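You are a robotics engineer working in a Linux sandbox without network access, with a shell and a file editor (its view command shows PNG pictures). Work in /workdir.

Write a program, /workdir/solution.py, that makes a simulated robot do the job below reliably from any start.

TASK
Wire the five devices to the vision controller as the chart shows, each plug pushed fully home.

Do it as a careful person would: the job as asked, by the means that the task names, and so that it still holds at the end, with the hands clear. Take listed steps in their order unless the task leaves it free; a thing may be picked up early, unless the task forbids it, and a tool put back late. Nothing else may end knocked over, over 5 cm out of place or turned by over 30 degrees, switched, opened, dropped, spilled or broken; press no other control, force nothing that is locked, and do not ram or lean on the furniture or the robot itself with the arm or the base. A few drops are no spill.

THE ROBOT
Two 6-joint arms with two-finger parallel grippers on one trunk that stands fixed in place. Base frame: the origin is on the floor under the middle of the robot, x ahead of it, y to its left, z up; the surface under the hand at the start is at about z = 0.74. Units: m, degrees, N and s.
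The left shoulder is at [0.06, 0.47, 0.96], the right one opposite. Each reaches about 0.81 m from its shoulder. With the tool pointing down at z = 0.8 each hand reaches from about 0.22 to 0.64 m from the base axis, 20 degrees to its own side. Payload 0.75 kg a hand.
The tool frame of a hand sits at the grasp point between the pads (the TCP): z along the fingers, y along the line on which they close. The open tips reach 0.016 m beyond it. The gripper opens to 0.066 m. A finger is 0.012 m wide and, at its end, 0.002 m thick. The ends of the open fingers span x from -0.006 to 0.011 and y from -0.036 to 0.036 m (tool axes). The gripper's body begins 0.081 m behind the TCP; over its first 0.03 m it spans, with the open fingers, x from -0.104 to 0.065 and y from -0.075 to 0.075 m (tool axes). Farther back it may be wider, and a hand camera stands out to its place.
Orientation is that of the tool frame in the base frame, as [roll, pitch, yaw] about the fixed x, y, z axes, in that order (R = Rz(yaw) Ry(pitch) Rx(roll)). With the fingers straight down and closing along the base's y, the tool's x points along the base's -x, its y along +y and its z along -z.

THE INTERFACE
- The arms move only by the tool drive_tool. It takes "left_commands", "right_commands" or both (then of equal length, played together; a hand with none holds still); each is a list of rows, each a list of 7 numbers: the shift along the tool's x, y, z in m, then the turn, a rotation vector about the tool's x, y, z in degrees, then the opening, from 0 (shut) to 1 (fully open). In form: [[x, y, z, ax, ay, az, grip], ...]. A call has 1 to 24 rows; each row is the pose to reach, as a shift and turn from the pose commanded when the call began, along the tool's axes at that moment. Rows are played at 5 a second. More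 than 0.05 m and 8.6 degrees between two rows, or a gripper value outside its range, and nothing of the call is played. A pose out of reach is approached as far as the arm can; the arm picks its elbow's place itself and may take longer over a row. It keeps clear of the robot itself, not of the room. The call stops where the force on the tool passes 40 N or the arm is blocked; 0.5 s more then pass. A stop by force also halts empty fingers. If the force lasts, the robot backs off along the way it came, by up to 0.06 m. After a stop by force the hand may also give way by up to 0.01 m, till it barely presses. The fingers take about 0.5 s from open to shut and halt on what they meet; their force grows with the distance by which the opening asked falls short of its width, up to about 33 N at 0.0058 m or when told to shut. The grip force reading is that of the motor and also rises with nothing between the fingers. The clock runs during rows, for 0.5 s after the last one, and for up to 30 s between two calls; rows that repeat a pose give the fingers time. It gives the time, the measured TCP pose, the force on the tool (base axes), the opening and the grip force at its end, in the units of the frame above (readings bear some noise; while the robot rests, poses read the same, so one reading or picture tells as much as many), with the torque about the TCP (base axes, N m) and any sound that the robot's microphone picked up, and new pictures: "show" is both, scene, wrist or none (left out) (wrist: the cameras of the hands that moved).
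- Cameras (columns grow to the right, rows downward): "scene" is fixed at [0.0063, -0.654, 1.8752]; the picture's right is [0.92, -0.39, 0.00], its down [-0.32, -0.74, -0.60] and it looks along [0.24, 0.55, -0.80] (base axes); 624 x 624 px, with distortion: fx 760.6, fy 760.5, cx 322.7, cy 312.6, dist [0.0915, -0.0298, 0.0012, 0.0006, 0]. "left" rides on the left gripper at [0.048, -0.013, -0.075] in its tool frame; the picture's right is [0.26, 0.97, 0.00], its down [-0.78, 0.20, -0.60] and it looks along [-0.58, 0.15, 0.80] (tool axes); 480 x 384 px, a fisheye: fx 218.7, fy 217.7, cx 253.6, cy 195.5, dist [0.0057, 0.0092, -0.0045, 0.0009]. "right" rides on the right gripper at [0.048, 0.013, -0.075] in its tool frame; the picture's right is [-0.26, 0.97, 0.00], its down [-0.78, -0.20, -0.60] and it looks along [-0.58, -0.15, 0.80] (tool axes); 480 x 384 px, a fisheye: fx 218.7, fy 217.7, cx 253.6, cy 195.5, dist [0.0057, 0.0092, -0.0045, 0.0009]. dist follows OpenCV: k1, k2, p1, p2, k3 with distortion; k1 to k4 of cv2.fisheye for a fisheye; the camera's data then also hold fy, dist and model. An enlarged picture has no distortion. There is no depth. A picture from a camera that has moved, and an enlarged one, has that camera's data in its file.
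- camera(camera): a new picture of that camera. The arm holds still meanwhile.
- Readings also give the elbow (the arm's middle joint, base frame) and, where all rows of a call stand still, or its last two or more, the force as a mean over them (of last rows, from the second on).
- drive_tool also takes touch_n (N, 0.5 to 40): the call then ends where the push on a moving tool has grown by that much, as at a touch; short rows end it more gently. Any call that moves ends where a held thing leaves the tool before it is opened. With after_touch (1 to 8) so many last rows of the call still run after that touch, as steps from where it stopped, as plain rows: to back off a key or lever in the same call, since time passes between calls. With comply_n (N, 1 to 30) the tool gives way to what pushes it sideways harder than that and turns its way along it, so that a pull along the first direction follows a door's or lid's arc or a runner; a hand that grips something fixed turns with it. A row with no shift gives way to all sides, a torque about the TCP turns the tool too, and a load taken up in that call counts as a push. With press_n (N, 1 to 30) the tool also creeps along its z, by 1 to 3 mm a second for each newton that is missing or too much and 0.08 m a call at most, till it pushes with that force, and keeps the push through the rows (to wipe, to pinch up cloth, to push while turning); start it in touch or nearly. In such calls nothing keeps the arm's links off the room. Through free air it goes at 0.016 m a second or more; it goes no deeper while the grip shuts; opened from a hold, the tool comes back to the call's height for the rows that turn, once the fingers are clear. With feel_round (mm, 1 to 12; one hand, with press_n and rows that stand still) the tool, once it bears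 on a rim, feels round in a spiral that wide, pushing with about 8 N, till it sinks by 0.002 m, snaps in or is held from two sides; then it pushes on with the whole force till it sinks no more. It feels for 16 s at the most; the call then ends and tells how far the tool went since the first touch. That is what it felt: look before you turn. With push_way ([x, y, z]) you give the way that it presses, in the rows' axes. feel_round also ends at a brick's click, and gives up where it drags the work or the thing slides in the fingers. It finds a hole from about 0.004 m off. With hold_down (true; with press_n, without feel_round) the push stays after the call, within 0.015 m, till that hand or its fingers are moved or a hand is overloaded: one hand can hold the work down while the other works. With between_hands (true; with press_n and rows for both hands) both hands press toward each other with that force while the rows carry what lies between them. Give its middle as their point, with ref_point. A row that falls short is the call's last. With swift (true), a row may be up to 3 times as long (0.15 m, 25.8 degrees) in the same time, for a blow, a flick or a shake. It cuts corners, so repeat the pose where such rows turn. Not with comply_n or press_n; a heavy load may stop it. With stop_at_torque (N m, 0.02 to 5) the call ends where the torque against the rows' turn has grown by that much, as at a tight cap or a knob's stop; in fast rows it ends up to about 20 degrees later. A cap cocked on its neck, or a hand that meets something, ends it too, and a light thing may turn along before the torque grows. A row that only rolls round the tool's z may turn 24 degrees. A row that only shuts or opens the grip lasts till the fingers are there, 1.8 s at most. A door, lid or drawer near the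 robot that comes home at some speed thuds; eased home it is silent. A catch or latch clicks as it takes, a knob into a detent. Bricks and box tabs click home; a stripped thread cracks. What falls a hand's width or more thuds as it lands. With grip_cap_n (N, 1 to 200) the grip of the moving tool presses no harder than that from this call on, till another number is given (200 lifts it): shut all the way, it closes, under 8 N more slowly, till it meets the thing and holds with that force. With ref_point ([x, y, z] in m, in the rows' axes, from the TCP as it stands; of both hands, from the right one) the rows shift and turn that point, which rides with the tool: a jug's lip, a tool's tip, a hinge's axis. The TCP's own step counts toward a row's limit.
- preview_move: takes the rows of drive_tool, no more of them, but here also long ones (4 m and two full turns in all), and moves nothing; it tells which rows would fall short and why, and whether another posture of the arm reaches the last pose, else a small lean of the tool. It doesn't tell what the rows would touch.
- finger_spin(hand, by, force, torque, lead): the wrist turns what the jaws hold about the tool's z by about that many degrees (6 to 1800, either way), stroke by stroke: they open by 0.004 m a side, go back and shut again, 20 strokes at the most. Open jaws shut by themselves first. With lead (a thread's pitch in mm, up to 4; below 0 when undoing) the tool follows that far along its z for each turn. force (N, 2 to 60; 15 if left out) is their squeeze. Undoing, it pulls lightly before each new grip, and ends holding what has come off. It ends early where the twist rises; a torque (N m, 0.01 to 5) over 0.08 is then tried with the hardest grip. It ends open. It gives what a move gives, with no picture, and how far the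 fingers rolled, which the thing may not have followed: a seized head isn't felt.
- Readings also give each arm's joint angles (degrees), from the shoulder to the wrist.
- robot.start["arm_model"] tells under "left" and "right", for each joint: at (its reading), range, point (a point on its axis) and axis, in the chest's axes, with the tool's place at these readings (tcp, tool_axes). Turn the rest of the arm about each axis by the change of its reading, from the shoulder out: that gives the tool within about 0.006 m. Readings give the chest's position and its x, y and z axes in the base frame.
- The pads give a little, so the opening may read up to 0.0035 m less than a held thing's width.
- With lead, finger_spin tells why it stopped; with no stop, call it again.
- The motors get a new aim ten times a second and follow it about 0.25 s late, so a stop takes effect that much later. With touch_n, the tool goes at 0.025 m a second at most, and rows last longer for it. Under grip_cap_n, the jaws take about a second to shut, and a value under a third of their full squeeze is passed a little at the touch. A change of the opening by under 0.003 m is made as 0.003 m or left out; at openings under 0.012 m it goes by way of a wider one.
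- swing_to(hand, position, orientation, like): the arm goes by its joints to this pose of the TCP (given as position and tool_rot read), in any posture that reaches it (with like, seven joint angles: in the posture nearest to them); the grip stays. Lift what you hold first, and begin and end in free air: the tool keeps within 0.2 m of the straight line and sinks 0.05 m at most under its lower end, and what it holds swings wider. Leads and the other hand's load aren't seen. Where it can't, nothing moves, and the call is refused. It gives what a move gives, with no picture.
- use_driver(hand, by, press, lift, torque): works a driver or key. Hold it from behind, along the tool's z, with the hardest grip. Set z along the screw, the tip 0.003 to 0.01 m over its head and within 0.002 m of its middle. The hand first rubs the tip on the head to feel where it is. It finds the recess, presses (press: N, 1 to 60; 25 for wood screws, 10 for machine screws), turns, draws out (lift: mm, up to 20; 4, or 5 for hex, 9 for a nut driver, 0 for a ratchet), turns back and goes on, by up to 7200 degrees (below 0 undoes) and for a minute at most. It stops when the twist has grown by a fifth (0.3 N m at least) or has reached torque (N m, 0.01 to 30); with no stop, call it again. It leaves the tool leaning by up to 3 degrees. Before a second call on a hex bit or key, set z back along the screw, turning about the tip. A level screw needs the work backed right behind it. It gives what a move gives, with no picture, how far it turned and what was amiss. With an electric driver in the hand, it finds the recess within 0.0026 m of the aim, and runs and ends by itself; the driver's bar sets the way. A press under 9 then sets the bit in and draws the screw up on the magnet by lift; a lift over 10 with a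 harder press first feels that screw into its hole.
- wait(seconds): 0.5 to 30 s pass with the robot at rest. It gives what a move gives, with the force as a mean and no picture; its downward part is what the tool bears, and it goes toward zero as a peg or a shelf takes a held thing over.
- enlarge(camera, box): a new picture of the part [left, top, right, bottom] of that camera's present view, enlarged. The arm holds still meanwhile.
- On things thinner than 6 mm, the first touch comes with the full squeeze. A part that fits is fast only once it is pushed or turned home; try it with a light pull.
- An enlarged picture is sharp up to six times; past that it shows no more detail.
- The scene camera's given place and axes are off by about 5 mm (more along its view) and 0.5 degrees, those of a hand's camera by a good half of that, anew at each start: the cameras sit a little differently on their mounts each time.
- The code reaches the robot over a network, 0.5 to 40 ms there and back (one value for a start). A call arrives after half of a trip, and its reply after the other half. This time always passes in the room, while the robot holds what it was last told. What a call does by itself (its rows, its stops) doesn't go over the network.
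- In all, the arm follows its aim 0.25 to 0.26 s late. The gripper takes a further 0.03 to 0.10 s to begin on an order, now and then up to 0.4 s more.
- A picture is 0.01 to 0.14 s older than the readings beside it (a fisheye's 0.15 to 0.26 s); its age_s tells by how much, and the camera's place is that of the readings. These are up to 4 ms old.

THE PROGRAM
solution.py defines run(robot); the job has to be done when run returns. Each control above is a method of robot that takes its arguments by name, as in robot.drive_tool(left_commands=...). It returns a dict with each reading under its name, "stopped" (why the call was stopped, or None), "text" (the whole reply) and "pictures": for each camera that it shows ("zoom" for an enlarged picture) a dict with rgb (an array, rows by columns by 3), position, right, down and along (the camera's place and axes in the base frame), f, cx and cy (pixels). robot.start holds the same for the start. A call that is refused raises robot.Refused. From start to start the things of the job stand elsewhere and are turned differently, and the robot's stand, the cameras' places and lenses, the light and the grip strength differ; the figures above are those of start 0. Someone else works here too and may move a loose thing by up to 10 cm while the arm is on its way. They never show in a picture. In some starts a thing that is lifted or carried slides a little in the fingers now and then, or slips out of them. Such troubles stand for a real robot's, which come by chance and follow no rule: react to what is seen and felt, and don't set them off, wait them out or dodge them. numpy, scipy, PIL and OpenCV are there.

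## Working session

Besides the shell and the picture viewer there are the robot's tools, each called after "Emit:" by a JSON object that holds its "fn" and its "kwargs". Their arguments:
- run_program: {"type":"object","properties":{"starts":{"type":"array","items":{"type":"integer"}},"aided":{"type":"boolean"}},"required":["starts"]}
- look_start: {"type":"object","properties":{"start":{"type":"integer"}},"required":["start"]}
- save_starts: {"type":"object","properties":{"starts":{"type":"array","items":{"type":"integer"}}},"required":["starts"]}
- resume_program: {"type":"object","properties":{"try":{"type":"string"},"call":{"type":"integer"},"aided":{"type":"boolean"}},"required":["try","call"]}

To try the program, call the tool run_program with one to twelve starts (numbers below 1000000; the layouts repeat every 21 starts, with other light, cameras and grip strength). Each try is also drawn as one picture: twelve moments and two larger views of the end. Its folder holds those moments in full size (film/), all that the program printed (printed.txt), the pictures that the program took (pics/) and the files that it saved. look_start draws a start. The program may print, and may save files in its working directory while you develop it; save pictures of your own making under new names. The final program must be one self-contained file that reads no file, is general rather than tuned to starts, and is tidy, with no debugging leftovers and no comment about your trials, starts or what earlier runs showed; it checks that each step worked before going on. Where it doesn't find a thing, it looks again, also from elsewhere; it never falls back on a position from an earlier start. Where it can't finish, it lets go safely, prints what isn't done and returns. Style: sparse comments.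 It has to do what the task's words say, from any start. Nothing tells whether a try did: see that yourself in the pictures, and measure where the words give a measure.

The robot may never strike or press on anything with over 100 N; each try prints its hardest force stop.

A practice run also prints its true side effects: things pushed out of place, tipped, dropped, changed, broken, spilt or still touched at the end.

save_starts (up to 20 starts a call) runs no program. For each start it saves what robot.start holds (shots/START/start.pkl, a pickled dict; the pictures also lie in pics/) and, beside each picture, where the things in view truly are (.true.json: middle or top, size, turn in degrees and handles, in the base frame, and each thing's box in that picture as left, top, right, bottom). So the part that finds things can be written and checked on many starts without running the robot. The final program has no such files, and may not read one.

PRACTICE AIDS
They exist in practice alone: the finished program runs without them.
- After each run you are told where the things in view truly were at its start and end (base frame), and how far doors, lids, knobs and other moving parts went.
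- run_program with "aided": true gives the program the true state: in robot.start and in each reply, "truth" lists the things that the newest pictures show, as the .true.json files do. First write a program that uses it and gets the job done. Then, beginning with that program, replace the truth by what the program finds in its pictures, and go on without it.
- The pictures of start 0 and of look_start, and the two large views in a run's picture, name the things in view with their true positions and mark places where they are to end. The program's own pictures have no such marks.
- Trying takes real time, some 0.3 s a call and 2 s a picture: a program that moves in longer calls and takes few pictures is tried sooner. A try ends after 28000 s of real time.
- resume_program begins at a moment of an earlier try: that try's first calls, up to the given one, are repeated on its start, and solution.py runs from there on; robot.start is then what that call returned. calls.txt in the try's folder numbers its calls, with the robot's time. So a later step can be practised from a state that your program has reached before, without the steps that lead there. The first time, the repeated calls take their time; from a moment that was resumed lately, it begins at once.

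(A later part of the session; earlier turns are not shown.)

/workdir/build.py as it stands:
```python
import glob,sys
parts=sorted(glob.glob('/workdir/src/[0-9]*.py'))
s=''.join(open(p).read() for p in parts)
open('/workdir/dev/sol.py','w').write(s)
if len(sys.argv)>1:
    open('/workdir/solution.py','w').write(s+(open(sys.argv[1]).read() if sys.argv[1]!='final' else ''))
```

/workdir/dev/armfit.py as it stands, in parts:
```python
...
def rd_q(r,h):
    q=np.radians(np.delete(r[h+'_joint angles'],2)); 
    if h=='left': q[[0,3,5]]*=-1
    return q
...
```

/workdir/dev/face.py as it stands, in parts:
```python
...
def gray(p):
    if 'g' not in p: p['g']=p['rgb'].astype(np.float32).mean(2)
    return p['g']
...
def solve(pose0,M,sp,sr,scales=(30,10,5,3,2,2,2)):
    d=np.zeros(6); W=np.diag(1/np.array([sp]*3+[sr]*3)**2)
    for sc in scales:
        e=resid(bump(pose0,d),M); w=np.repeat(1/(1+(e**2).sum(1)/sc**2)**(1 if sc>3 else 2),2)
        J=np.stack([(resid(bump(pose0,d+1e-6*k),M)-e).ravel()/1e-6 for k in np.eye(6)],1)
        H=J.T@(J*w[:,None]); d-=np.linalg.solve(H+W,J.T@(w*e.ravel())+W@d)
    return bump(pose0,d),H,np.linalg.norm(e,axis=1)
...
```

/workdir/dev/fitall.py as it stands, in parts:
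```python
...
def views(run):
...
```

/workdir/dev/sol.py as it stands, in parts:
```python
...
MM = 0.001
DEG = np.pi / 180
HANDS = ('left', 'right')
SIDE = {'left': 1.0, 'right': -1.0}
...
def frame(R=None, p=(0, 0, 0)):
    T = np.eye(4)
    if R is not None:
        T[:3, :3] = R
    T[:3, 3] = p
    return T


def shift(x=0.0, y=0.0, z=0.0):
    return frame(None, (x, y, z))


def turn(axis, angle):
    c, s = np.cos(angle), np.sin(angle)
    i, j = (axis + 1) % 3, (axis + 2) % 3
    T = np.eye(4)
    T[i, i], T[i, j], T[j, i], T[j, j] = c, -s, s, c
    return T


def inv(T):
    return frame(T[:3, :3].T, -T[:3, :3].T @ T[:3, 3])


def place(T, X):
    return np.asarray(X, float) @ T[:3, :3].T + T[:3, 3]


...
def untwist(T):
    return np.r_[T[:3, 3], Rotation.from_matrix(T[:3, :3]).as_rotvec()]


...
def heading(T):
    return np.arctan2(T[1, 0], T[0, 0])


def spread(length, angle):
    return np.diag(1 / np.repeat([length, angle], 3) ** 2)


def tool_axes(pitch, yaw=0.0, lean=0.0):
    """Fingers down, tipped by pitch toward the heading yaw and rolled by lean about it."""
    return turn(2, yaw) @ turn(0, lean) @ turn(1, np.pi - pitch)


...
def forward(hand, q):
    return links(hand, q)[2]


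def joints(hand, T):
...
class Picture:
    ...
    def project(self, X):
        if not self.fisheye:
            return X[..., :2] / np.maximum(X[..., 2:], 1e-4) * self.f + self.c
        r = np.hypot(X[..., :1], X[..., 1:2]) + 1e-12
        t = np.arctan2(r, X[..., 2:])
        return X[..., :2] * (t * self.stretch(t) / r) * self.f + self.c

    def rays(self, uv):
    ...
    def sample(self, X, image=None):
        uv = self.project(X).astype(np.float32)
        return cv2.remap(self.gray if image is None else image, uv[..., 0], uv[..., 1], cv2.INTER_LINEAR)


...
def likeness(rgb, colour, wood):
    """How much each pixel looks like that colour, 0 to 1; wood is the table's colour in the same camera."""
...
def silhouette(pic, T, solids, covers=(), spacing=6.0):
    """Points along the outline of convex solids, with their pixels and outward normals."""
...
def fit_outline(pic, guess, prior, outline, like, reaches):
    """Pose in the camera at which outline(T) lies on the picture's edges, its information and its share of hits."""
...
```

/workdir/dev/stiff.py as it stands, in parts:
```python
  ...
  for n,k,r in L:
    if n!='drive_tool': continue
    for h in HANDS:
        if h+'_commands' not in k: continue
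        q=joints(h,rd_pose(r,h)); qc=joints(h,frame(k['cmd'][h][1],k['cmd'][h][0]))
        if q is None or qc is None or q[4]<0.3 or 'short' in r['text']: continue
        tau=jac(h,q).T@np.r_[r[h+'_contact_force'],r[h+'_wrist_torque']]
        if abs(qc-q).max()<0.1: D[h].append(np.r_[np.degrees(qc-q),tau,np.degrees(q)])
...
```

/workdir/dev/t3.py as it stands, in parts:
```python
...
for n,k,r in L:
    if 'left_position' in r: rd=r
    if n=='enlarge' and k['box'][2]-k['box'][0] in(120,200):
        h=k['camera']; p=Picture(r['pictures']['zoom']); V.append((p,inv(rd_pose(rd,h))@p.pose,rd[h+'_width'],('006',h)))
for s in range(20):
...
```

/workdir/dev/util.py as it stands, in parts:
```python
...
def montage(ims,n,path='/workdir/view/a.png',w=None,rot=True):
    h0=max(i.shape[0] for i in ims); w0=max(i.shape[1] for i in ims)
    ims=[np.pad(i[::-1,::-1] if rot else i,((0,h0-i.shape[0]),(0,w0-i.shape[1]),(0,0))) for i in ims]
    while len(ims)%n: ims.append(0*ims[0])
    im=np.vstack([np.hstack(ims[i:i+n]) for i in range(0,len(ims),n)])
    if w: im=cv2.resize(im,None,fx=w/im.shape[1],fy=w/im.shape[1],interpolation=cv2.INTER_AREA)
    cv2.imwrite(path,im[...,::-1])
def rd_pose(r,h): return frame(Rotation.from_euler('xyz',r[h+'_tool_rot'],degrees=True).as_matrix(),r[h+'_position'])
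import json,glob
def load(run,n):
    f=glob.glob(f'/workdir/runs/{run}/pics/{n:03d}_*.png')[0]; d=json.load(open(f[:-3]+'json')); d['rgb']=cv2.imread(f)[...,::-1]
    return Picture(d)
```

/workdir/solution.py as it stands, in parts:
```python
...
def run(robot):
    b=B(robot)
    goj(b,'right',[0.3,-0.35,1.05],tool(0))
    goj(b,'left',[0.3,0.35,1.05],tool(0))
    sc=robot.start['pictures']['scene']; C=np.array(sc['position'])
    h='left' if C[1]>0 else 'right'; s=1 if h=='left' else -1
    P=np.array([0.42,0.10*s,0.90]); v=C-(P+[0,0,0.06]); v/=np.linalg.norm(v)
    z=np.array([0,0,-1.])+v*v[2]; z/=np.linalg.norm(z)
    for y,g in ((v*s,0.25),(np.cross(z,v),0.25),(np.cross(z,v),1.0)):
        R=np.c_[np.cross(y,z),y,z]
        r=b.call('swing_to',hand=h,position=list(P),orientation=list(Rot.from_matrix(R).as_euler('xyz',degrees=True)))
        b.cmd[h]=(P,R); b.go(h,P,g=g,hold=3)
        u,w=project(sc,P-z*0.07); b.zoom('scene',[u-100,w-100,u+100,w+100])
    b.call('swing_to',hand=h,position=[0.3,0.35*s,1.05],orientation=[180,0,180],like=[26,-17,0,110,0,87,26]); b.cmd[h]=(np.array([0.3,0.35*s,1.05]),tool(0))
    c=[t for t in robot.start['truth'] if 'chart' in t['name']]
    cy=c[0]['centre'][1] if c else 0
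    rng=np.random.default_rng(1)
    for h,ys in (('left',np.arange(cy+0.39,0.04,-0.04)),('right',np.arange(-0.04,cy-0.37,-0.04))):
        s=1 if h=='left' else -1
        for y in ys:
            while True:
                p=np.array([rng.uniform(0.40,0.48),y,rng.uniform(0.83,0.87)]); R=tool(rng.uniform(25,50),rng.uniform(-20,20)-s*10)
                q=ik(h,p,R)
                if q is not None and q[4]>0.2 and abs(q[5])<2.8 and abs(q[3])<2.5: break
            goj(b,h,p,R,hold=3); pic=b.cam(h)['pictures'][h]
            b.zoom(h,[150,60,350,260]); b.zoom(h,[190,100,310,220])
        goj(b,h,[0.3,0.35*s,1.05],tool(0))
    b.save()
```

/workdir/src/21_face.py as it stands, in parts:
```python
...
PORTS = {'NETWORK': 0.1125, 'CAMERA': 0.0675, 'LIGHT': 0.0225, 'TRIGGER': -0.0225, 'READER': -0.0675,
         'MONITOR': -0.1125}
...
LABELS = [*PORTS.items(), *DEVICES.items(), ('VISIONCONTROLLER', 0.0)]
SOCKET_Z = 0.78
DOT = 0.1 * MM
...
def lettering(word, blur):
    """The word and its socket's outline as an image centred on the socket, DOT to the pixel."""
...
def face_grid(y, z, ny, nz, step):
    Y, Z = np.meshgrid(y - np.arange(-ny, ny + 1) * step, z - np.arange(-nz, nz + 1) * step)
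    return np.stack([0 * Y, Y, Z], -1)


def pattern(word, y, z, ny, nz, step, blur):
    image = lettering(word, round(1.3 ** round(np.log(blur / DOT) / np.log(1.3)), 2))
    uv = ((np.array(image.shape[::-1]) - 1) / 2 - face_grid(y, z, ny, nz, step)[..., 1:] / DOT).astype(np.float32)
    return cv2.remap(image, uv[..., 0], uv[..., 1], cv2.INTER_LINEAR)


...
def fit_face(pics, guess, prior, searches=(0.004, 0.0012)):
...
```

View /workdir/view/a.png

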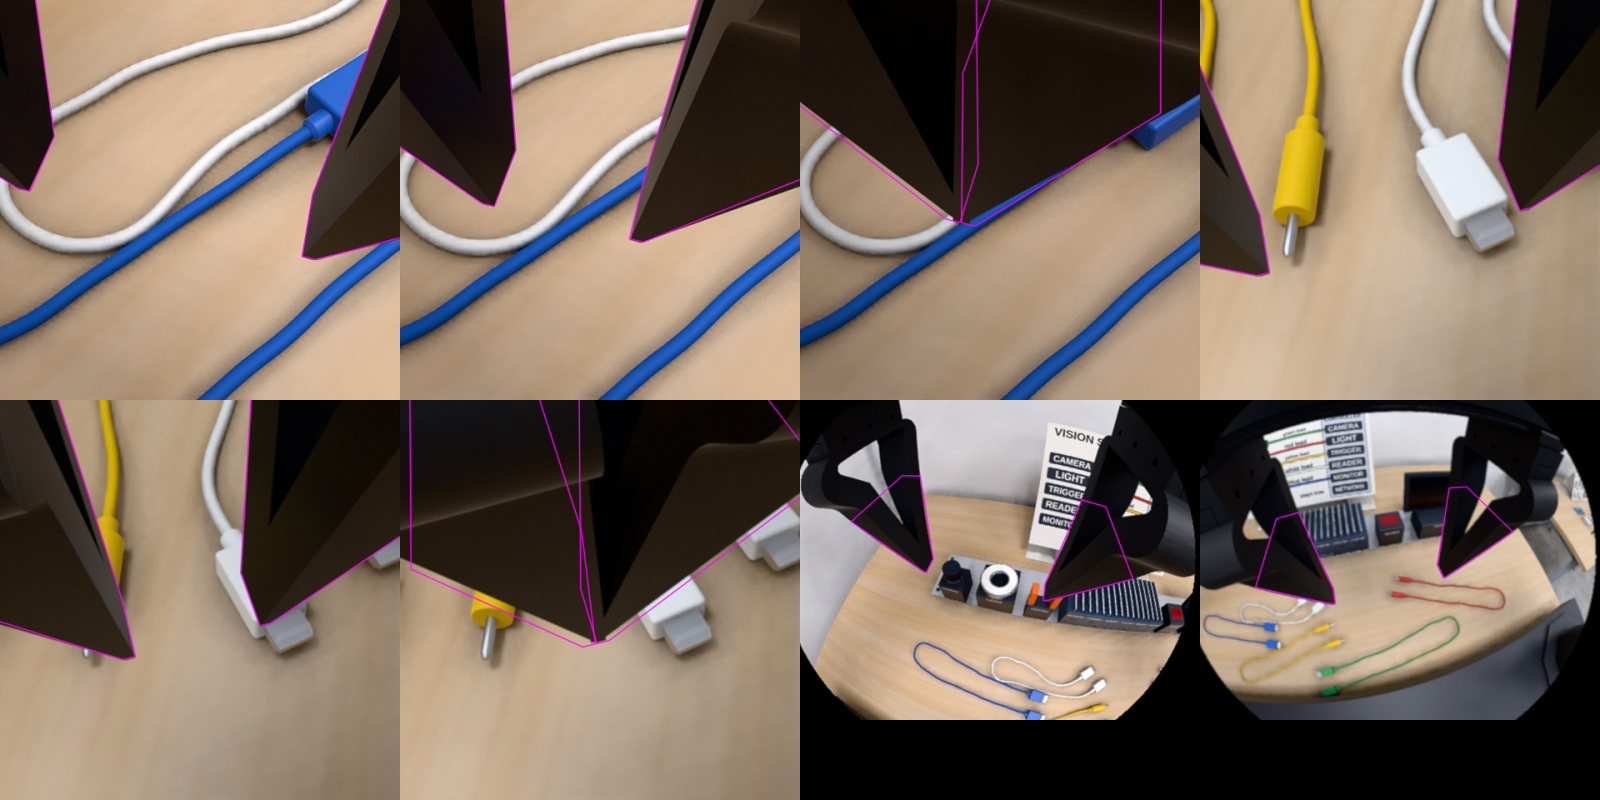

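```bash
cd /workdir; cat > dev/t4.py <<'E'
from util import *
im=np.full((5*330,4*400,3),255,np.uint8)
col={'green':(0,160,0),'red':(220,0,0),'yellow':(220,180,0),'white':(120,120,120),'blue':(0,60,220)}
for s in range(20):
    th={}
    for f in glob.glob(f'shots/{s}/pics/*.true.json'):
        for t in json.load(open(f))['things']: th[(t['name'],tuple(t['centre']))]=t
    ch=[t for t in th.values() if 'chart' in t['name']]
    print(s,'chart',ch[0]['centre'][:2] if ch else None,' '.join('%s(%d,%d,%d%s)'%(t['name'][0],t['centre'][0]*1000,t['centre'][1]*1000,(t['yaw']+90+180)%360-180,'' if t['centre'][2]<0.7475 and t['tilt']>87 else ' z%d t%d'%(t['centre'][2]*1000,t['tilt'])) for t in sorted(th.values(),key=lambda t:t['name']) if 'plug' in t['name']))
E
python3 dev/t4.py
```

```text
0 chart None b(305,197,-100) b(348,201,-100) g(185,74,101) g(229,70,101) r(373,-124,67) r(407,-151,67) w(381,65,-53) w(407,100,-53) y(291,37,-80) y(330,57,-80)
1 chart None b(291,137,-101) b(334,141,-101) g(208,-106,95) g(251,-114,95) r(323,-3,82) r(363,-21,82) w(458,80,-106) w(501,80,-106) y(204,60,-117) y(247,51,-117)
2 chart None b(325,158,-104) b(363,179,-102) g(294,50,103) g(338,52,106) r(372,-120,-10) r(449,-61,-97) w(392,97,-94) w(433,103,-92) y(195,131,-125) y(236,120,-122)
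3 chart None b(410,25,-94) b(453,34,-94) g(194,-82,126) g(236,-67,126) r(462,-198,90) r(505,-210,90) w(451,-40,-124) w(493,-53,-124) y(303,-13,-73) y(340,10,-73)
4 chart None b(317,77,-89) b(358,90,-89) g(332,2,80) g(370,-17,78) r(433,26,-90) r(476,3,-107) w(448,128,-73) w(484,152,-73) y(212,197,-96) y(255,205,-96)
5 chart None b(319,12,-104) b(365,26,-111) g(221,-77,96) g(265,-84,96) r(383,-60,104) r(427,-61,104) w(449,15,-68) w(479,43,-59) y(189,93,-120) y(232,82,-120)
6 chart None b(306,83,-102) b(350,87,-102) g(239,-66,80) g(279,-85,80) r(352,-68,72) r(388,-93,72) w(432,59,-73) w(468,82,-73) y(200,109,-97) y(243,115,-97)
7 chart None b(396,13,-84) b(437,30,-84) g(206,-120,88) g(247,-134,88) r(307,-13,99) r(350,-18,99) w(436,104,-114) w(479,98,-114) y(204,138,-127) y(245,123,-127)
8 chart None b(283,56,-83) b(322,76,-75) g(212,-84,112) g(257,-81,112) r(367,-147,78) r(395,-157,77) w(444,46,-63) w(474,76,-60) y(308,-7,-127) y(349,-23,-127)
9 chart [0.768, -0.098] b(320,127,-73) b(356,151,-73) g(251,-128,105) g(295,-128,105) r(372,-208,116) r(415,-201,116) w(451,88,-113) w(494,83,-113) y(324,12,-114) y(367,6,-114)
10 chart [0.759, -0.089] b(302,141,-108) b(346,139,-108) g(246,-160,114) g(289,-154,114) r(367,-217,54) r(412,-232,66) w(451,9,-73) w(487,32,-73) y(289,3,-113) y(332,-2,-113)
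11 chart None b(237,7,-94) b(281,22,-92) g(188,-88,107) g(232,-86,107) r(451,-143,113) r(494,-137,113) w(404,113,-54) w(435,144,-55) y(353,17,-76) y(393,34,-78)
12 chart None b(322,135,-69) b(357,161,-69) g(267,-70,75) g(305,-93,75) r(408,-186,73) r(445,-209,73) w(437,-27,-73) w(474,-3,-73) y(328,-19,-63) y(360,11,-63)
13 chart None b(320,157,-84) b(360,174,-84) g(220,-144,99) g(264,-149,99) r(396,-146,106) r(440,-146,106) w(408,-15,-95) w(451,-6,-95) y(233,148,-80) y(272,167,-80)
14 chart None b(345,63,-122) b(387,51,-122) g(250,-87,129) g(290,-70,129) r(434,46,79) r(473,30,81) w(444,161,-89) w(486,174,-89) y(231,155,-103) y(275,157,-103)
15 chart None b(292,115,-110) b(334,115,-107) g(263,-22,82) g(302,-41,78) r(407,-63,55) r(434,-97,54) w(427,70,-70) w(464,93,-71) y(339,31,-84) y(379,50,-83)
16 chart None b(288,14,-86) b(329,27,-82) g(364,-73,126) g(406,-58,126) r(390,-219,119) r(433,-209,119) w(445,46,-113) w(488,40,-113) y(205,68,-99) y(249,46,-100)
17 chart None b(278,86,-108 z747 t87) b(323,78,-111) g(232,-84,123) g(274,-72,123) r(434,-132,110) r(478,-129,110) w(354,13,-82) w(391,33,-80) y(222,6,-116) y(268,2,-120 z748 t82)
18 chart [0.774, -0.024] b(280,42,-107) b(317,65,-110) g(201,-94,104) g(244,-89,105) r(349,-99,82) r(390,-116,82) w(380,42,-83) w(417,62,-80) y(189,25,-108) y(232,24,-108)
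19 chart None b(269,-17,-128) b(309,-34,-128) g(230,-167,111) g(274,-163,111) r(406,-171,94) r(449,-180,94) w(459,196,-78) w(498,216,-78) y(319,209,-99) y(363,214,-99)
```

```bash
cd /workdir; cat > dev/t5.py <<'E'
from util import *
V2=pickle.load(open('dev/views2.pkl','rb')); V=pickle.load(open('dev/views3.pkl','rb'))
def box(lo,hi): return np.array([[x,y,z] for x in(lo[0],hi[0]) for y in(lo[1],hi[1]) for z in(lo[2],hi[2])])*MM
B=[box((0,-135,-38),(110,135,42)),box((0,-228,-38),(55,-171,32)),box((0,-390,-38),(60,-285,32)),box((62,-435,0),(80,-240,125)),box((0,358,-38),(50,409,32)),box((8,366,32),(42,401,70)),box((0,248,-38),(75,325,45)),box((0,170,-38),(45,215,32)),box((12,170,32),(30,215,75)),box((-4,-450,-45),(120,440,-38))]
ims=[]
for i in (0,4,19,21,36,38):
    p=Picture(V2[i]['pics'][0]); T=inv(V[i]['T']); im=cv2.resize((255*(p.rgb/255.)**0.6).astype(np.uint8),None,fx=2,fy=2,interpolation=cv2.INTER_CUBIC)
    for b in B:
        for u in range(8):
            for k in (1,2,4):
                if not u&k:
                    P=place(T,b[u]+np.linspace(0,1,20)[:,None]*(b[u|k]-b[u])); cv2.polylines(im,[np.int32(p.project(P)*2*16+8)],False,(255,0,255),1,cv2.LINE_AA,4)
    ims.append(im[130:630,200:740] if i<10 else im[130:630,100:640])
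montage(ims,3)
E
python3 dev/t5.py
```

```text
(no output)
```

View /workdir/view/a.png

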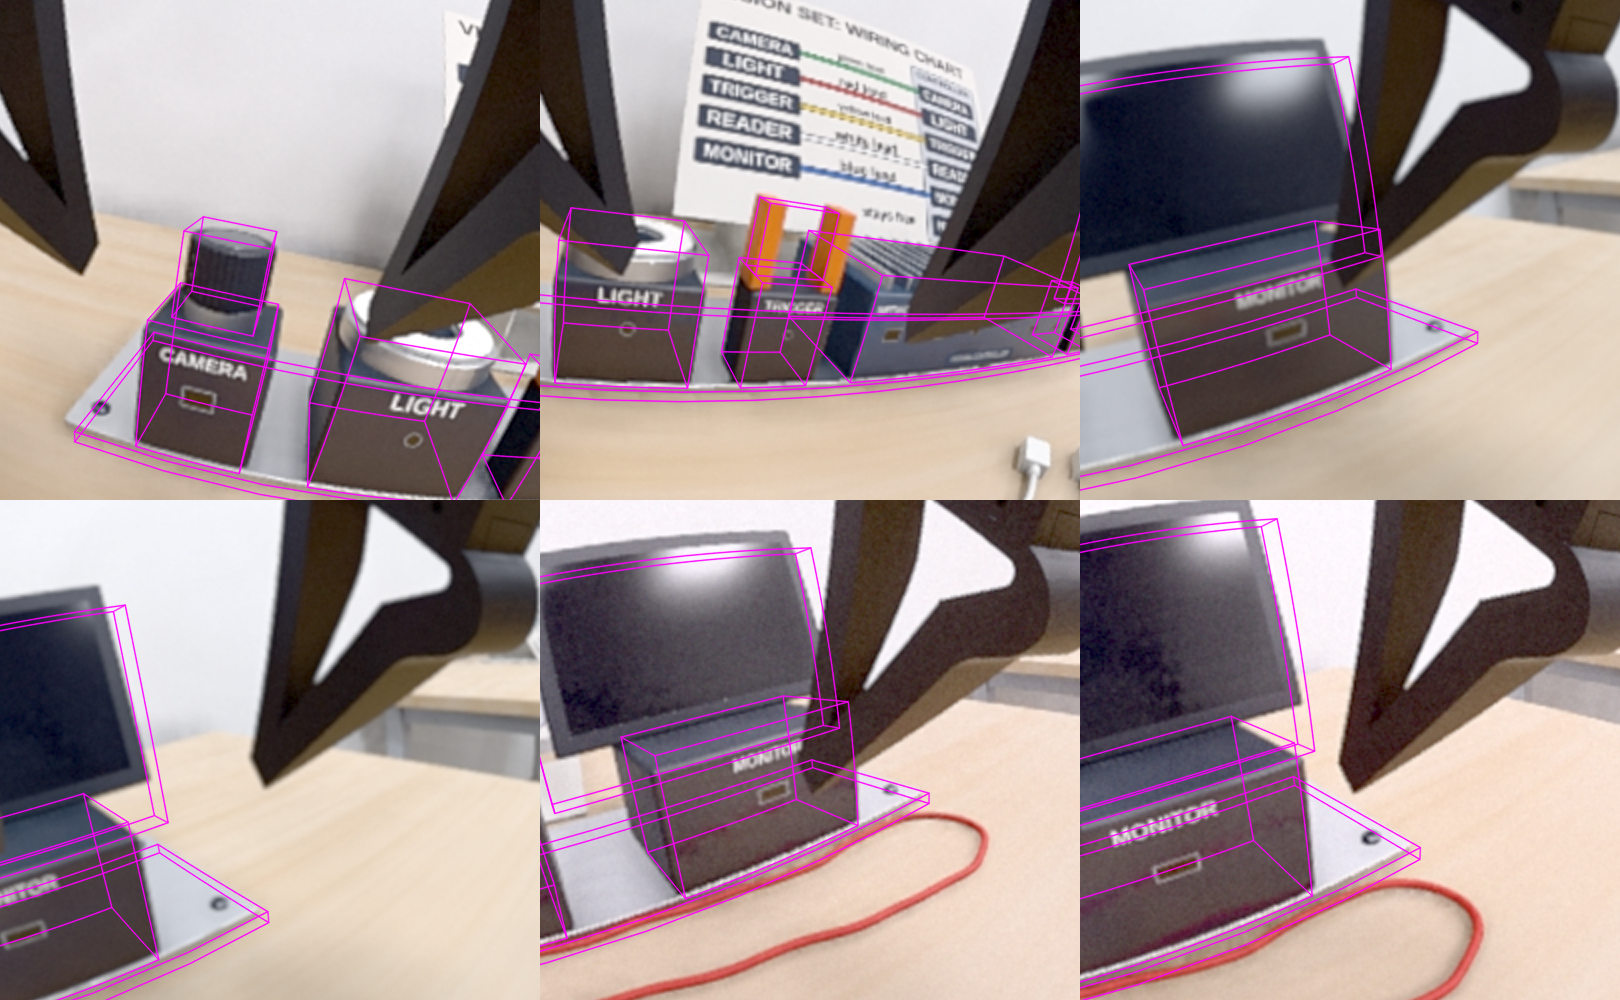

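```bash
cd /workdir; cat > dev/t6.py <<'E'
from util import *
V2=pickle.load(open('dev/views2.pkl','rb')); V=pickle.load(open('dev/views3.pkl','rb'))
def tri(obs):
    A=0;b=0;R=[]
    for i,u,v in obs:
        p=Picture(V2[i]['pics'][0]); T=V[i]['T']; d=T[:3,:3]@p.rays(np.array([(539-u+100)/2,(499-v+130)/2])-0.25); M=np.eye(3)-np.outer(d,d); A=A+M; b=b+M@T[:3,3]; R.append((M,T[:3,3]))
    X=np.linalg.solve(A,b); print(X*1000,[round(1000*np.linalg.norm(M@(X-c)),1) for M,c in R])
tri([(19,244,40),(21,98,87),(36,246,32)]); tri([(21,150,280),(38,222,204)])
E
python3 dev/t6.py
```

```text
[  72.43 -426.15  138.86] [np.float64(0.8), np.float64(0.2), np.float64(0.6)]
[  49.09 -423.8    31.23] [np.float64(0.1), np.float64(0.1)]
```

```bash
cd /workdir; sed -i 's/^SOCKET_Z = 0.78/SOCKET_Z = 0.782/' src/21_face.py; cat >> src/21_face.py <<'E'


def search_face(pic, guess):
    """The camera's pose on the rig from a guess that may be some centimetres and degrees off."""
    step, rig, c = 0.6 * MM, inv(guess), guess[:3, 3]
    way = guess[:3, :3] @ pic.rays(np.array(pic.gray.shape[::-1]) / 2)
    middle = np.array([0, *(c - c[0] * way / way[0])[1:]])
    kernel = np.ones((int(pic.f[0] * 0.025) | 1,) * 2, np.uint8)
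    ground = cv2.morphologyEx(pic.gray, cv2.MORPH_OPEN, kernel)
    strokes = (np.minimum(pic.gray - ground, 90) * (ground < 130)).astype(np.float32)
    grid = face_grid(0, 0, int(0.12 / step), int(0.08 / step), step)
    grain = np.random.default_rng(0).random(grid.shape[:2], np.float32) * 8
    shapes = {word: pattern(word, 0, 0.0185, 35, 9, step, 0.6 * MM) for word in PORTS}
    hits = []
    for scale in np.exp(np.arange(-0.24, 0.25, 0.04)):
        for angle in np.arange(-9, 10, 3) * DEG:
            points = scale * place(turn(0, angle), grid) + middle
            seen = pic.sample(place(rig, points), strokes) + grain
            for word, shape in shapes.items():
                s = cv2.matchTemplate(seen, shape, cv2.TM_CCOEFF_NORMED)
                j, i = np.unravel_index(s.argmax(), s.shape)
                hits.append((s[j, i], word, scale, angle, points[j + 9, i + 35]))
    best = guess, np.zeros((6, 6)), []
    for _, word, scale, angle, X in sorted(hits, key=lambda h: -h[0])[:6]:
        for y in (y for name, y in LABELS if name == word and abs(y - X[1]) < 0.19):
            start = shift(0, y, 0.0185) @ turn(0, -angle) @ frame(guess[:3, :3], (c - X) / scale)
            fit = fit_face([pic], start, spread(0.02, 0.2), (0.005, 0.003, 0.0012))
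            if len(fit[2]) > len(best[2]):
                best = fit
        if len(best[2]) >= 20:
            break
    return best
E
cat > src/40_space.py <<'E'


# ---------------------------------------------------------------- the hand's shape and the room it has

def fingers(width):
    one = np.array([[7.7, 0, 16.2], [7.7, 2, 16.2], [-2.1, 0, 15.8], [-2.1, 2, 15.8], [17.7, 4.4, -30], [17.7, 19.7, -30],
                    [-18.2, 4.4, -30], [-18.2, 18, -30]]) * MM + [0, width / 2 + 0.1 * MM, 0]
    return [one, one * [1, -1, 1]]


PAD = np.array([0.003, 0, 0.012])


def box_skin(low, high, step=12):
    axes = [np.linspace(a, b, int((b - a) / step) + 2) for a, b in zip(low, high)]
    X = np.stack(np.meshgrid(*axes), -1).reshape(-1, 3)
    return X[((X == low) | (X == high)).sum(1) >= 2] * MM


HOUSING = np.concatenate([box_skin(*b) for b in (
    ((-40, -75, -100), (27, 75, -75)), ((-122, -22, -137), (-68, 22, -93)), ((37, -25, -93), (60, 25, -70)),
    ((-45, -30, -135), (20, 30, -100)), ((-35, -35, -235), (35, 35, -135)))])
FINGER = np.concatenate([box_skin((-31, 4, -75), (26, 30, -46))] +
                        [fingers(0)[0][:4] * (1 - t) + fingers(0)[0][4:] * t for t in np.linspace(0, 1.3, 7)])
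# boxes in the rig frame, mm
RIG_BOXES = np.array([
    ((0, -135, -42), (110, 135, 44)), ((0, -228, -42), (55, -171, 33)), ((0, -390, -42), (60, -285, 32)),
    ((48, -428, 25), (90, -248, 85)), ((60, -428, 85), (90, -248, 115)), ((67, -428, 115), (90, -248, 140)),
    ((0, 358, -42), (50, 409, 32)), ((8, 366, 32), (42, 401, 70)), ((0, 248, -42), (75, 325, 45)),
    ((0, 170, -42), (45, 215, 32)), ((12, 168, 32), (30, 217, 76)), ((-4, -450, -42), (120, 440, -38)),
    ((130, -350, -42), (400, 350, 300))]) * MM
PLATFORM = np.array([((-1, -1, 0), (0.175, 1, 0.833))])


def hand_points(width):
    one = FINGER + [0, width / 2, 0]
    return np.concatenate([HOUSING, one, one * [1, -1, 1]])


def box_distance(X, boxes):
    d = np.maximum(boxes[:, 0] - X[:, None], X[:, None] - boxes[:, 1])
    return (np.linalg.norm(np.maximum(d, 0), axis=-1) + np.minimum(d.max(-1), 0)).min()


def ease(q):
    """How far a posture is from the joints' limits and from the stretched elbow and wrist, in radians."""
    if q is None:
        return -1.0
    low, high = np.array([-170, -95, 32, -160, 8, -170]) * DEG, np.array([170, 69, 172, 160, 124, 170]) * DEG
    return np.minimum(q - low, high - q).min()
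E
cat > src/50_arm.py <<'E'


# ---------------------------------------------------------------- the arms

def sag(hand, q):
    """How far the links hang beyond the motors' readings."""
    return np.zeros(6)


class Arm:
    """One arm. Poses are those of the true tool; the readings differ from them by calibrated joint offsets."""

    def __init__(self, cell, hand):
        self.cell, self.hand = cell, hand
        self.offsets, self.fix = np.zeros(6), np.eye(4)
        self.lag = np.array([[-0.1, -1.1, -0.6, -0.4, -0.35, -0.4], [0.1, 0.35, 0.6, 0.4, 0.35, 0.4]]) * DEG
        start = cell.robot.start
        self.note(start)
        self.command, self.opening = self.read, self.width
        self.rated_mount = inv(self.read) @ Picture(start['pictures'][hand]).pose
        self.mount = self.rated_mount
        self.wood = np.array([200.0, 165, 125])

    def note(self, reply):
        h = self.hand
        self.width, self.force = reply[h + '_width'], np.array(reply[h + '_contact_force'])
        self.q = np.radians(np.delete(reply[h + '_joint angles'], 2)) * np.where([1, 0, 0, 1, 0, 1], -SIDE[h], 1)
        self.reading(frame(Rotation.from_euler('xyz', reply[h + '_tool_rot'], degrees=True).as_matrix(), reply[h + '_position']))

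    def reading(self, T):
        self.read, q = T, joints(self.hand, T)
        if q is not None and np.abs(q - self.q).max() < 5 * DEG:
            self.q = q

    def model(self, q, offsets=None):
        return forward(self.hand, q + sag(self.hand, q) + (self.offsets if offsets is None else offsets))

    @property
    def pose(self):
        return self.fix @ self.model(self.q)

    @property
    def camera(self):
        return self.pose @ self.mount

    def posture(self, T):
        """The readings at which the true tool is at T."""
        q = joints(self.hand, inv(self.fix) @ T)
        return None if q is None else q - self.offsets - sag(self.hand, q - self.offsets)

    def rows(self, poses, opening):
        steps = np.array([untwist(inv(self.command) @ T) for T in poses]) * np.repeat([1, 1 / DEG], 3)
        return {self.hand + '_commands': [[*map(float, s), float(np.clip(opening / 0.066, 0, 1))] for s in steps]}

    def play(self, poses, opening=None, **options):
        self.opening = self.opening if opening is None else opening
        for i in range(0, len(poses), 24):
            reply = self.cell.call('drive_tool', **self.rows(poses[i:i + 24], self.opening), **options)
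            self.command = poses[i:i + 24][-1]
            if reply['stopped'] or any('out of reach' in key for key in reply):
                self.command = self.read
                return False
        return True

    def sweep(self, q0, q1, step=0.025):
        far = np.linalg.norm(forward(self.hand, q1)[:3, 3] - forward(self.hand, q0)[:3, 3])
        n = int(max(1, np.ceil(np.abs(q1 - q0).max() / (4 * DEG)), np.ceil(far / step)))
        return [q0 + (q1 - q0) * (i + 1) / n for i in range(n)]

    def follow(self, postures, hold=1, step=0.025, **options):
        """Goes through the postures, each joint commanded ahead by what it has been seen to trail."""
        start = joints(self.hand, self.command)
        start = self.q if start is None else start
        way = postures[-1] - (postures[-2] if len(postures) > 1 else self.q)
        moves, up = np.abs(way) > 0.06 * DEG, (way > 0).astype(int)
        goal = postures[-1] + np.where(moves, self.lag[up, range(6)], np.clip(start - self.q, *self.lag))
        corners = [start, *postures[:-1], goal]
        path = [q for a, b in zip(corners, corners[1:]) for q in self.sweep(a, b, step)]
        done = self.play([forward(self.hand, q) for q in path + path[-1:] * hold], **options)
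        if done:
            trail = np.clip(goal - self.q, -3 * DEG, 3 * DEG)
            self.lag[up[moves], np.arange(6)[moves]] = trail[moves]
        return done

    def move(self, T, tolerance=None, point=PAD, tries=4, **options):
        """A short move to T, repeated till that point of the tool is within the tolerance."""
        q = self.posture(T)
        if q is None:
            return False
        for _ in range(tries if tolerance else 1):
            if not self.follow([q], **options):
                return False
            if not tolerance or np.linalg.norm(place(self.pose, point) - place(T, point)) < tolerance:
                break
        return True

    def grip(self, opening, rows=1, **options):
        return self.play([self.command] * rows, opening, **options)

    def swing(self, T):
        """Sets the command outright to a pose in the readings' frame."""
        angles = Rotation.from_matrix(T[:3, :3]).as_euler('xyz', degrees=True)
        like = np.insert(np.degrees(joints(self.hand, T)) * np.where([1, 0, 0, 1, 0, 1], -SIDE[self.hand], 1), 2, 0)
        self.cell.call('swing_to', hand=self.hand, position=T[:3, 3].tolist(), orientation=angles.tolist(), like=like.tolist())
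        self.command = T

    def look(self, at=None, size=120):
        """The whole fisheye picture, or an enlarged one round a point of the room."""
        if at is None:
            pic = self.whole = Picture(self.cell.call('camera', camera=self.hand)['pictures'][self.hand])
        else:
            lens = self.cell.lenses[self.hand]
            corner = np.clip(lens.project(place(inv(self.camera), at)) - size / 2, 0, np.array(lens.gray.shape[::-1]) - size)
            box = [int(v) for v in (*corner, *(corner + size))]
            pic = Picture(self.cell.call('enlarge', camera=self.hand, box=box)['pictures']['zoom'])
        self.reading(pic.pose @ inv(self.rated_mount))
        return pic

    def finger_outline(self, pic):
        def outline(T):
            X, uv, normal, part = silhouette(pic, T, fingers(self.width), spacing=4 if pic.fisheye else 8)
            keep = X[:, 2] > -0.022
            return X[keep], uv[keep], normal[keep], part[keep]
        return outline

    def find_mount(self, pic):
        """Where the camera sits on the hand, from the fingertips' outline against the table."""
        self.wood = wood_colour(pic, self.wood)
        prior, best = spread(0.004, 0.3 * DEG), (0, None)
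        for guess in (self.mount, self.rated_mount):
            T, _, share = fit_outline(pic, inv(guess), prior, self.finger_outline(pic), lambda v: likeness(v, 'dark', self.wood),
                                      (12, 8, 5, 3, 3) if pic.fisheye else (24, 16, 8, 4, 3))
            best = max(best, (share, inv(T)), key=lambda b: b[0])
        if best[0] > 0.5:
            self.mount = best[1]
        return best[0]


def wood_colour(pic, default):
    r, g, b = pic.rgb[::4, ::4].reshape(-1, 3).T.astype(float)
    wood = (r > 90) & (r > 1.05 * g) & (r < 1.45 * g) & (g > 1.05 * b) & (g < 1.7 * b)
    return np.median([r[wood], g[wood], b[wood]], axis=1) if wood.mean() > 0.08 else default
E
cat > src/60_cell.py <<'E'


# ---------------------------------------------------------------- the work cell

class Cell:
    """Both arms, the rig's place and the calibration that ties them together."""

    def __init__(self, robot):
        self.robot, self.sound = robot, ''
        self.lenses = {h: Picture(robot.start['pictures'][h]) for h in HANDS}
        self.arms = {h: Arm(self, h) for h in HANDS}
        self.views = []
        self.rig = shift(0.52, 0, SOCKET_Z)

    def call(self, name, **arguments):
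        reply = getattr(self.robot, name)(**arguments)
        if 'left_position' in reply:
            for arm in self.arms.values():
                arm.note(reply)
        return reply

    def remember(self, arm, camera, info):
        slack = np.linalg.inv(spread(0.8 * MM, 0.2 * DEG))
        weight = np.linalg.inv(np.linalg.inv(info + spread(1, 10)) * 0.15 + slack)
        self.views.append((arm, arm.q.copy(), camera @ inv(arm.mount), inv(arm.mount), np.linalg.cholesky(weight).T))

    def calibrate(self):
        """Fits the rig's place and both arms' joint offsets to all views of the lettering."""
        def rig_at(x):
            return shift(x[0], x[1], SOCKET_Z) @ turn(2, x[2])

        def errors(x):
            rig = rig_at(x)
            return np.array([L @ untwist(back @ inv(rig @ tool) @ arm.model(q, x[3 + 6 * HANDS.index(arm.hand):][:6]) @ inv(back))
                             for arm, q, tool, back, L in self.views])

        usual = np.r_[0.52, np.zeros(14)]
        prior = 1 / np.r_[0.05, 0.1, 3 * DEG, np.tile([1.2, 0.8, 0.8, 3, 3, 3], 2) * DEG] ** 2
        x = np.r_[self.rig[:2, 3], heading(self.rig), *(self.arms[h].offsets for h in HANDS)]
        for i in range(4):
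            e = errors(x)
            w = np.repeat(1 / (1 + (e ** 2).sum(1) / 30) if i > 1 else np.ones(len(e)), 6)
            J = np.stack([(errors(x + k * 1e-6) - e).ravel() for k in np.eye(15)], 1) / 1e-6
            x -= np.linalg.solve(J.T @ (J * w[:, None]) + np.diag(prior), J.T @ (w * e.ravel()) + prior * (x - usual))
        self.rig = rig_at(x)
        for i, h in enumerate(HANDS):
            self.arms[h].offsets, self.arms[h].fix = x[3 + 6 * i:][:6], np.eye(4)
        return np.linalg.norm(errors(x), axis=1)

    def room(self, T, width):
        """The hand's least distance from the rig and from the robot's platform."""
        X = place(T, hand_points(width))
        return min(box_distance(place(inv(self.rig), X), RIG_BOXES), box_distance(X, PLATFORM))

    def sight(self, arm, y, wide=False):
        """Looks at the lettering round y on the rig and adds the view to the calibration."""
        pics = [arm.look(), arm.look(place(self.rig, [0, y, 0.005]), 200)]
        guess = inv(self.rig) @ arm.camera
        camera, info, good = fit_face(pics, guess, spread(0.02, 0.1), (0.008, 0.003, 0.0012))
        if wide or len(good) < 14:
            camera, info, good = max((camera, info, good), search_face(pics[1], guess), key=lambda f: len(f[2]))
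            camera, info, good = fit_face(pics, camera, spread(0.02, 0.1), (0.002, 0.0012))
        if len(good) < (16 if wide else 8):
            return False
        self.remember(arm, camera, info)
        self.calibrate()
        return True


def parking(hand):
    return shift(0.27, 0.5 * SIDE[hand], 1.03) @ tool_axes(0)
E
python3 build.py; cat > dev/rec.py <<'E'
import pickle,numpy as np
class Rec:
    def __init__(s,robot):
        s.r=robot; s.start=robot.start; s.Refused=robot.Refused; s.log=[]; s.n=0
    def __getattr__(s,name):
        f=getattr(s.r,name)
        def g(**kw):
            r=f(**kw); s.n+=1+len(r.get('pictures') or {})*0
            s.log.append((name,kw,{k:v for k,v in r.items() if k!='pictures'})); return r
        return g
    def save(s): pickle.dump(s.log,open('log.pkl','wb'))
E
cat > dev/e1.py <<'E'


import sys; sys.path.insert(0,'/workdir/dev')
import pickle
from rec import Rec
np.set_printoptions(precision=2,suppress=True,linewidth=200)
U=np.repeat([1000,1/DEG],3)
def run(robot):
    robot=Rec(robot); c=Cell(robot); rng=np.random.default_rng(0); D=[]
    try:
        for h in HANDS:
            a=c.arms[h]; s1=a.find_mount(c.lenses[h]); m1=a.mount
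            a.move(shift(0.36,0.33*SIDE[h],0.98)@tool_axes(-15*DEG)); s2=a.find_mount(a.look(place(a.pose,[0,0,0]),200))
            print(h,s1,s2,untwist(inv(a.rated_mount)@m1)*U,untwist(inv(m1)@a.mount)*U,a.wood)
            a.swing(parking(h))
        for h in HANDS:
            a=c.arms[h]; s=SIDE[h]
            a.move(shift(0.38,0.08*s,0.90)@tool_axes(55*DEG,-15*DEG*s),hold=2)
            print(h,c.sight(a,-c.rig[1,3],True),c.rig[:3,3],np.degrees(heading(c.rig)),np.degrees(a.offsets))
            for i in range(14):
                while True:
                    y=s*rng.uniform(-0.1,0.35); yaw=rng.uniform(-45,45)*DEG if i<8 else rng.choice([-1,1])*rng.uniform(50,110)*DEG
                    d=rng.uniform(0.07,0.16); T=c.rig@shift(-d,y-d*np.tan(np.clip(yaw,-0.6,0.6))*0.7,rng.uniform(0.03,0.08))@tool_axes(rng.uniform(15,45)*DEG if i<8 else rng.uniform(0,30)*DEG,yaw)
                    q=a.posture(T)
                    if ease(q)>0.1 and all(c.room(a.model(k),0.066)>0.025 and a.model(k)[2,3]>0.79 for k in a.sweep(a.q,q)): break
                a.move(T,hold=2); e=untwist(inv(T)@a.pose)*U
                cam=inv(c.rig)@a.camera; yy=cam[1,3]+np.clip(np.tan(np.clip(yaw,-0.9,0.9))*-cam[0,3],-0.15,0.15); yy=min((y for _,y in LABELS),key=lambda y:abs(y-yy))
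                pred=inv(c.rig)@a.pose; ok=c.sight(a,yy)
                print(i,ok,int(yaw/DEG),e,untwist(inv(pred)@c.views[-1][2])*U if ok else '',np.degrees(a.offsets))
            a.follow([a.posture(shift(z=0.1)@a.pose),joints(h,parking(h))])
        print(c.calibrate(),c.rig[:3,3])
    finally:
        robot.save(); pickle.dump([(v[0].hand,*v[1:]) for v in c.views],open('views.pkl','wb'))
E
python3 build.py dev/e1.py; python3 -c "import solution"
```

```text
(no output)
```

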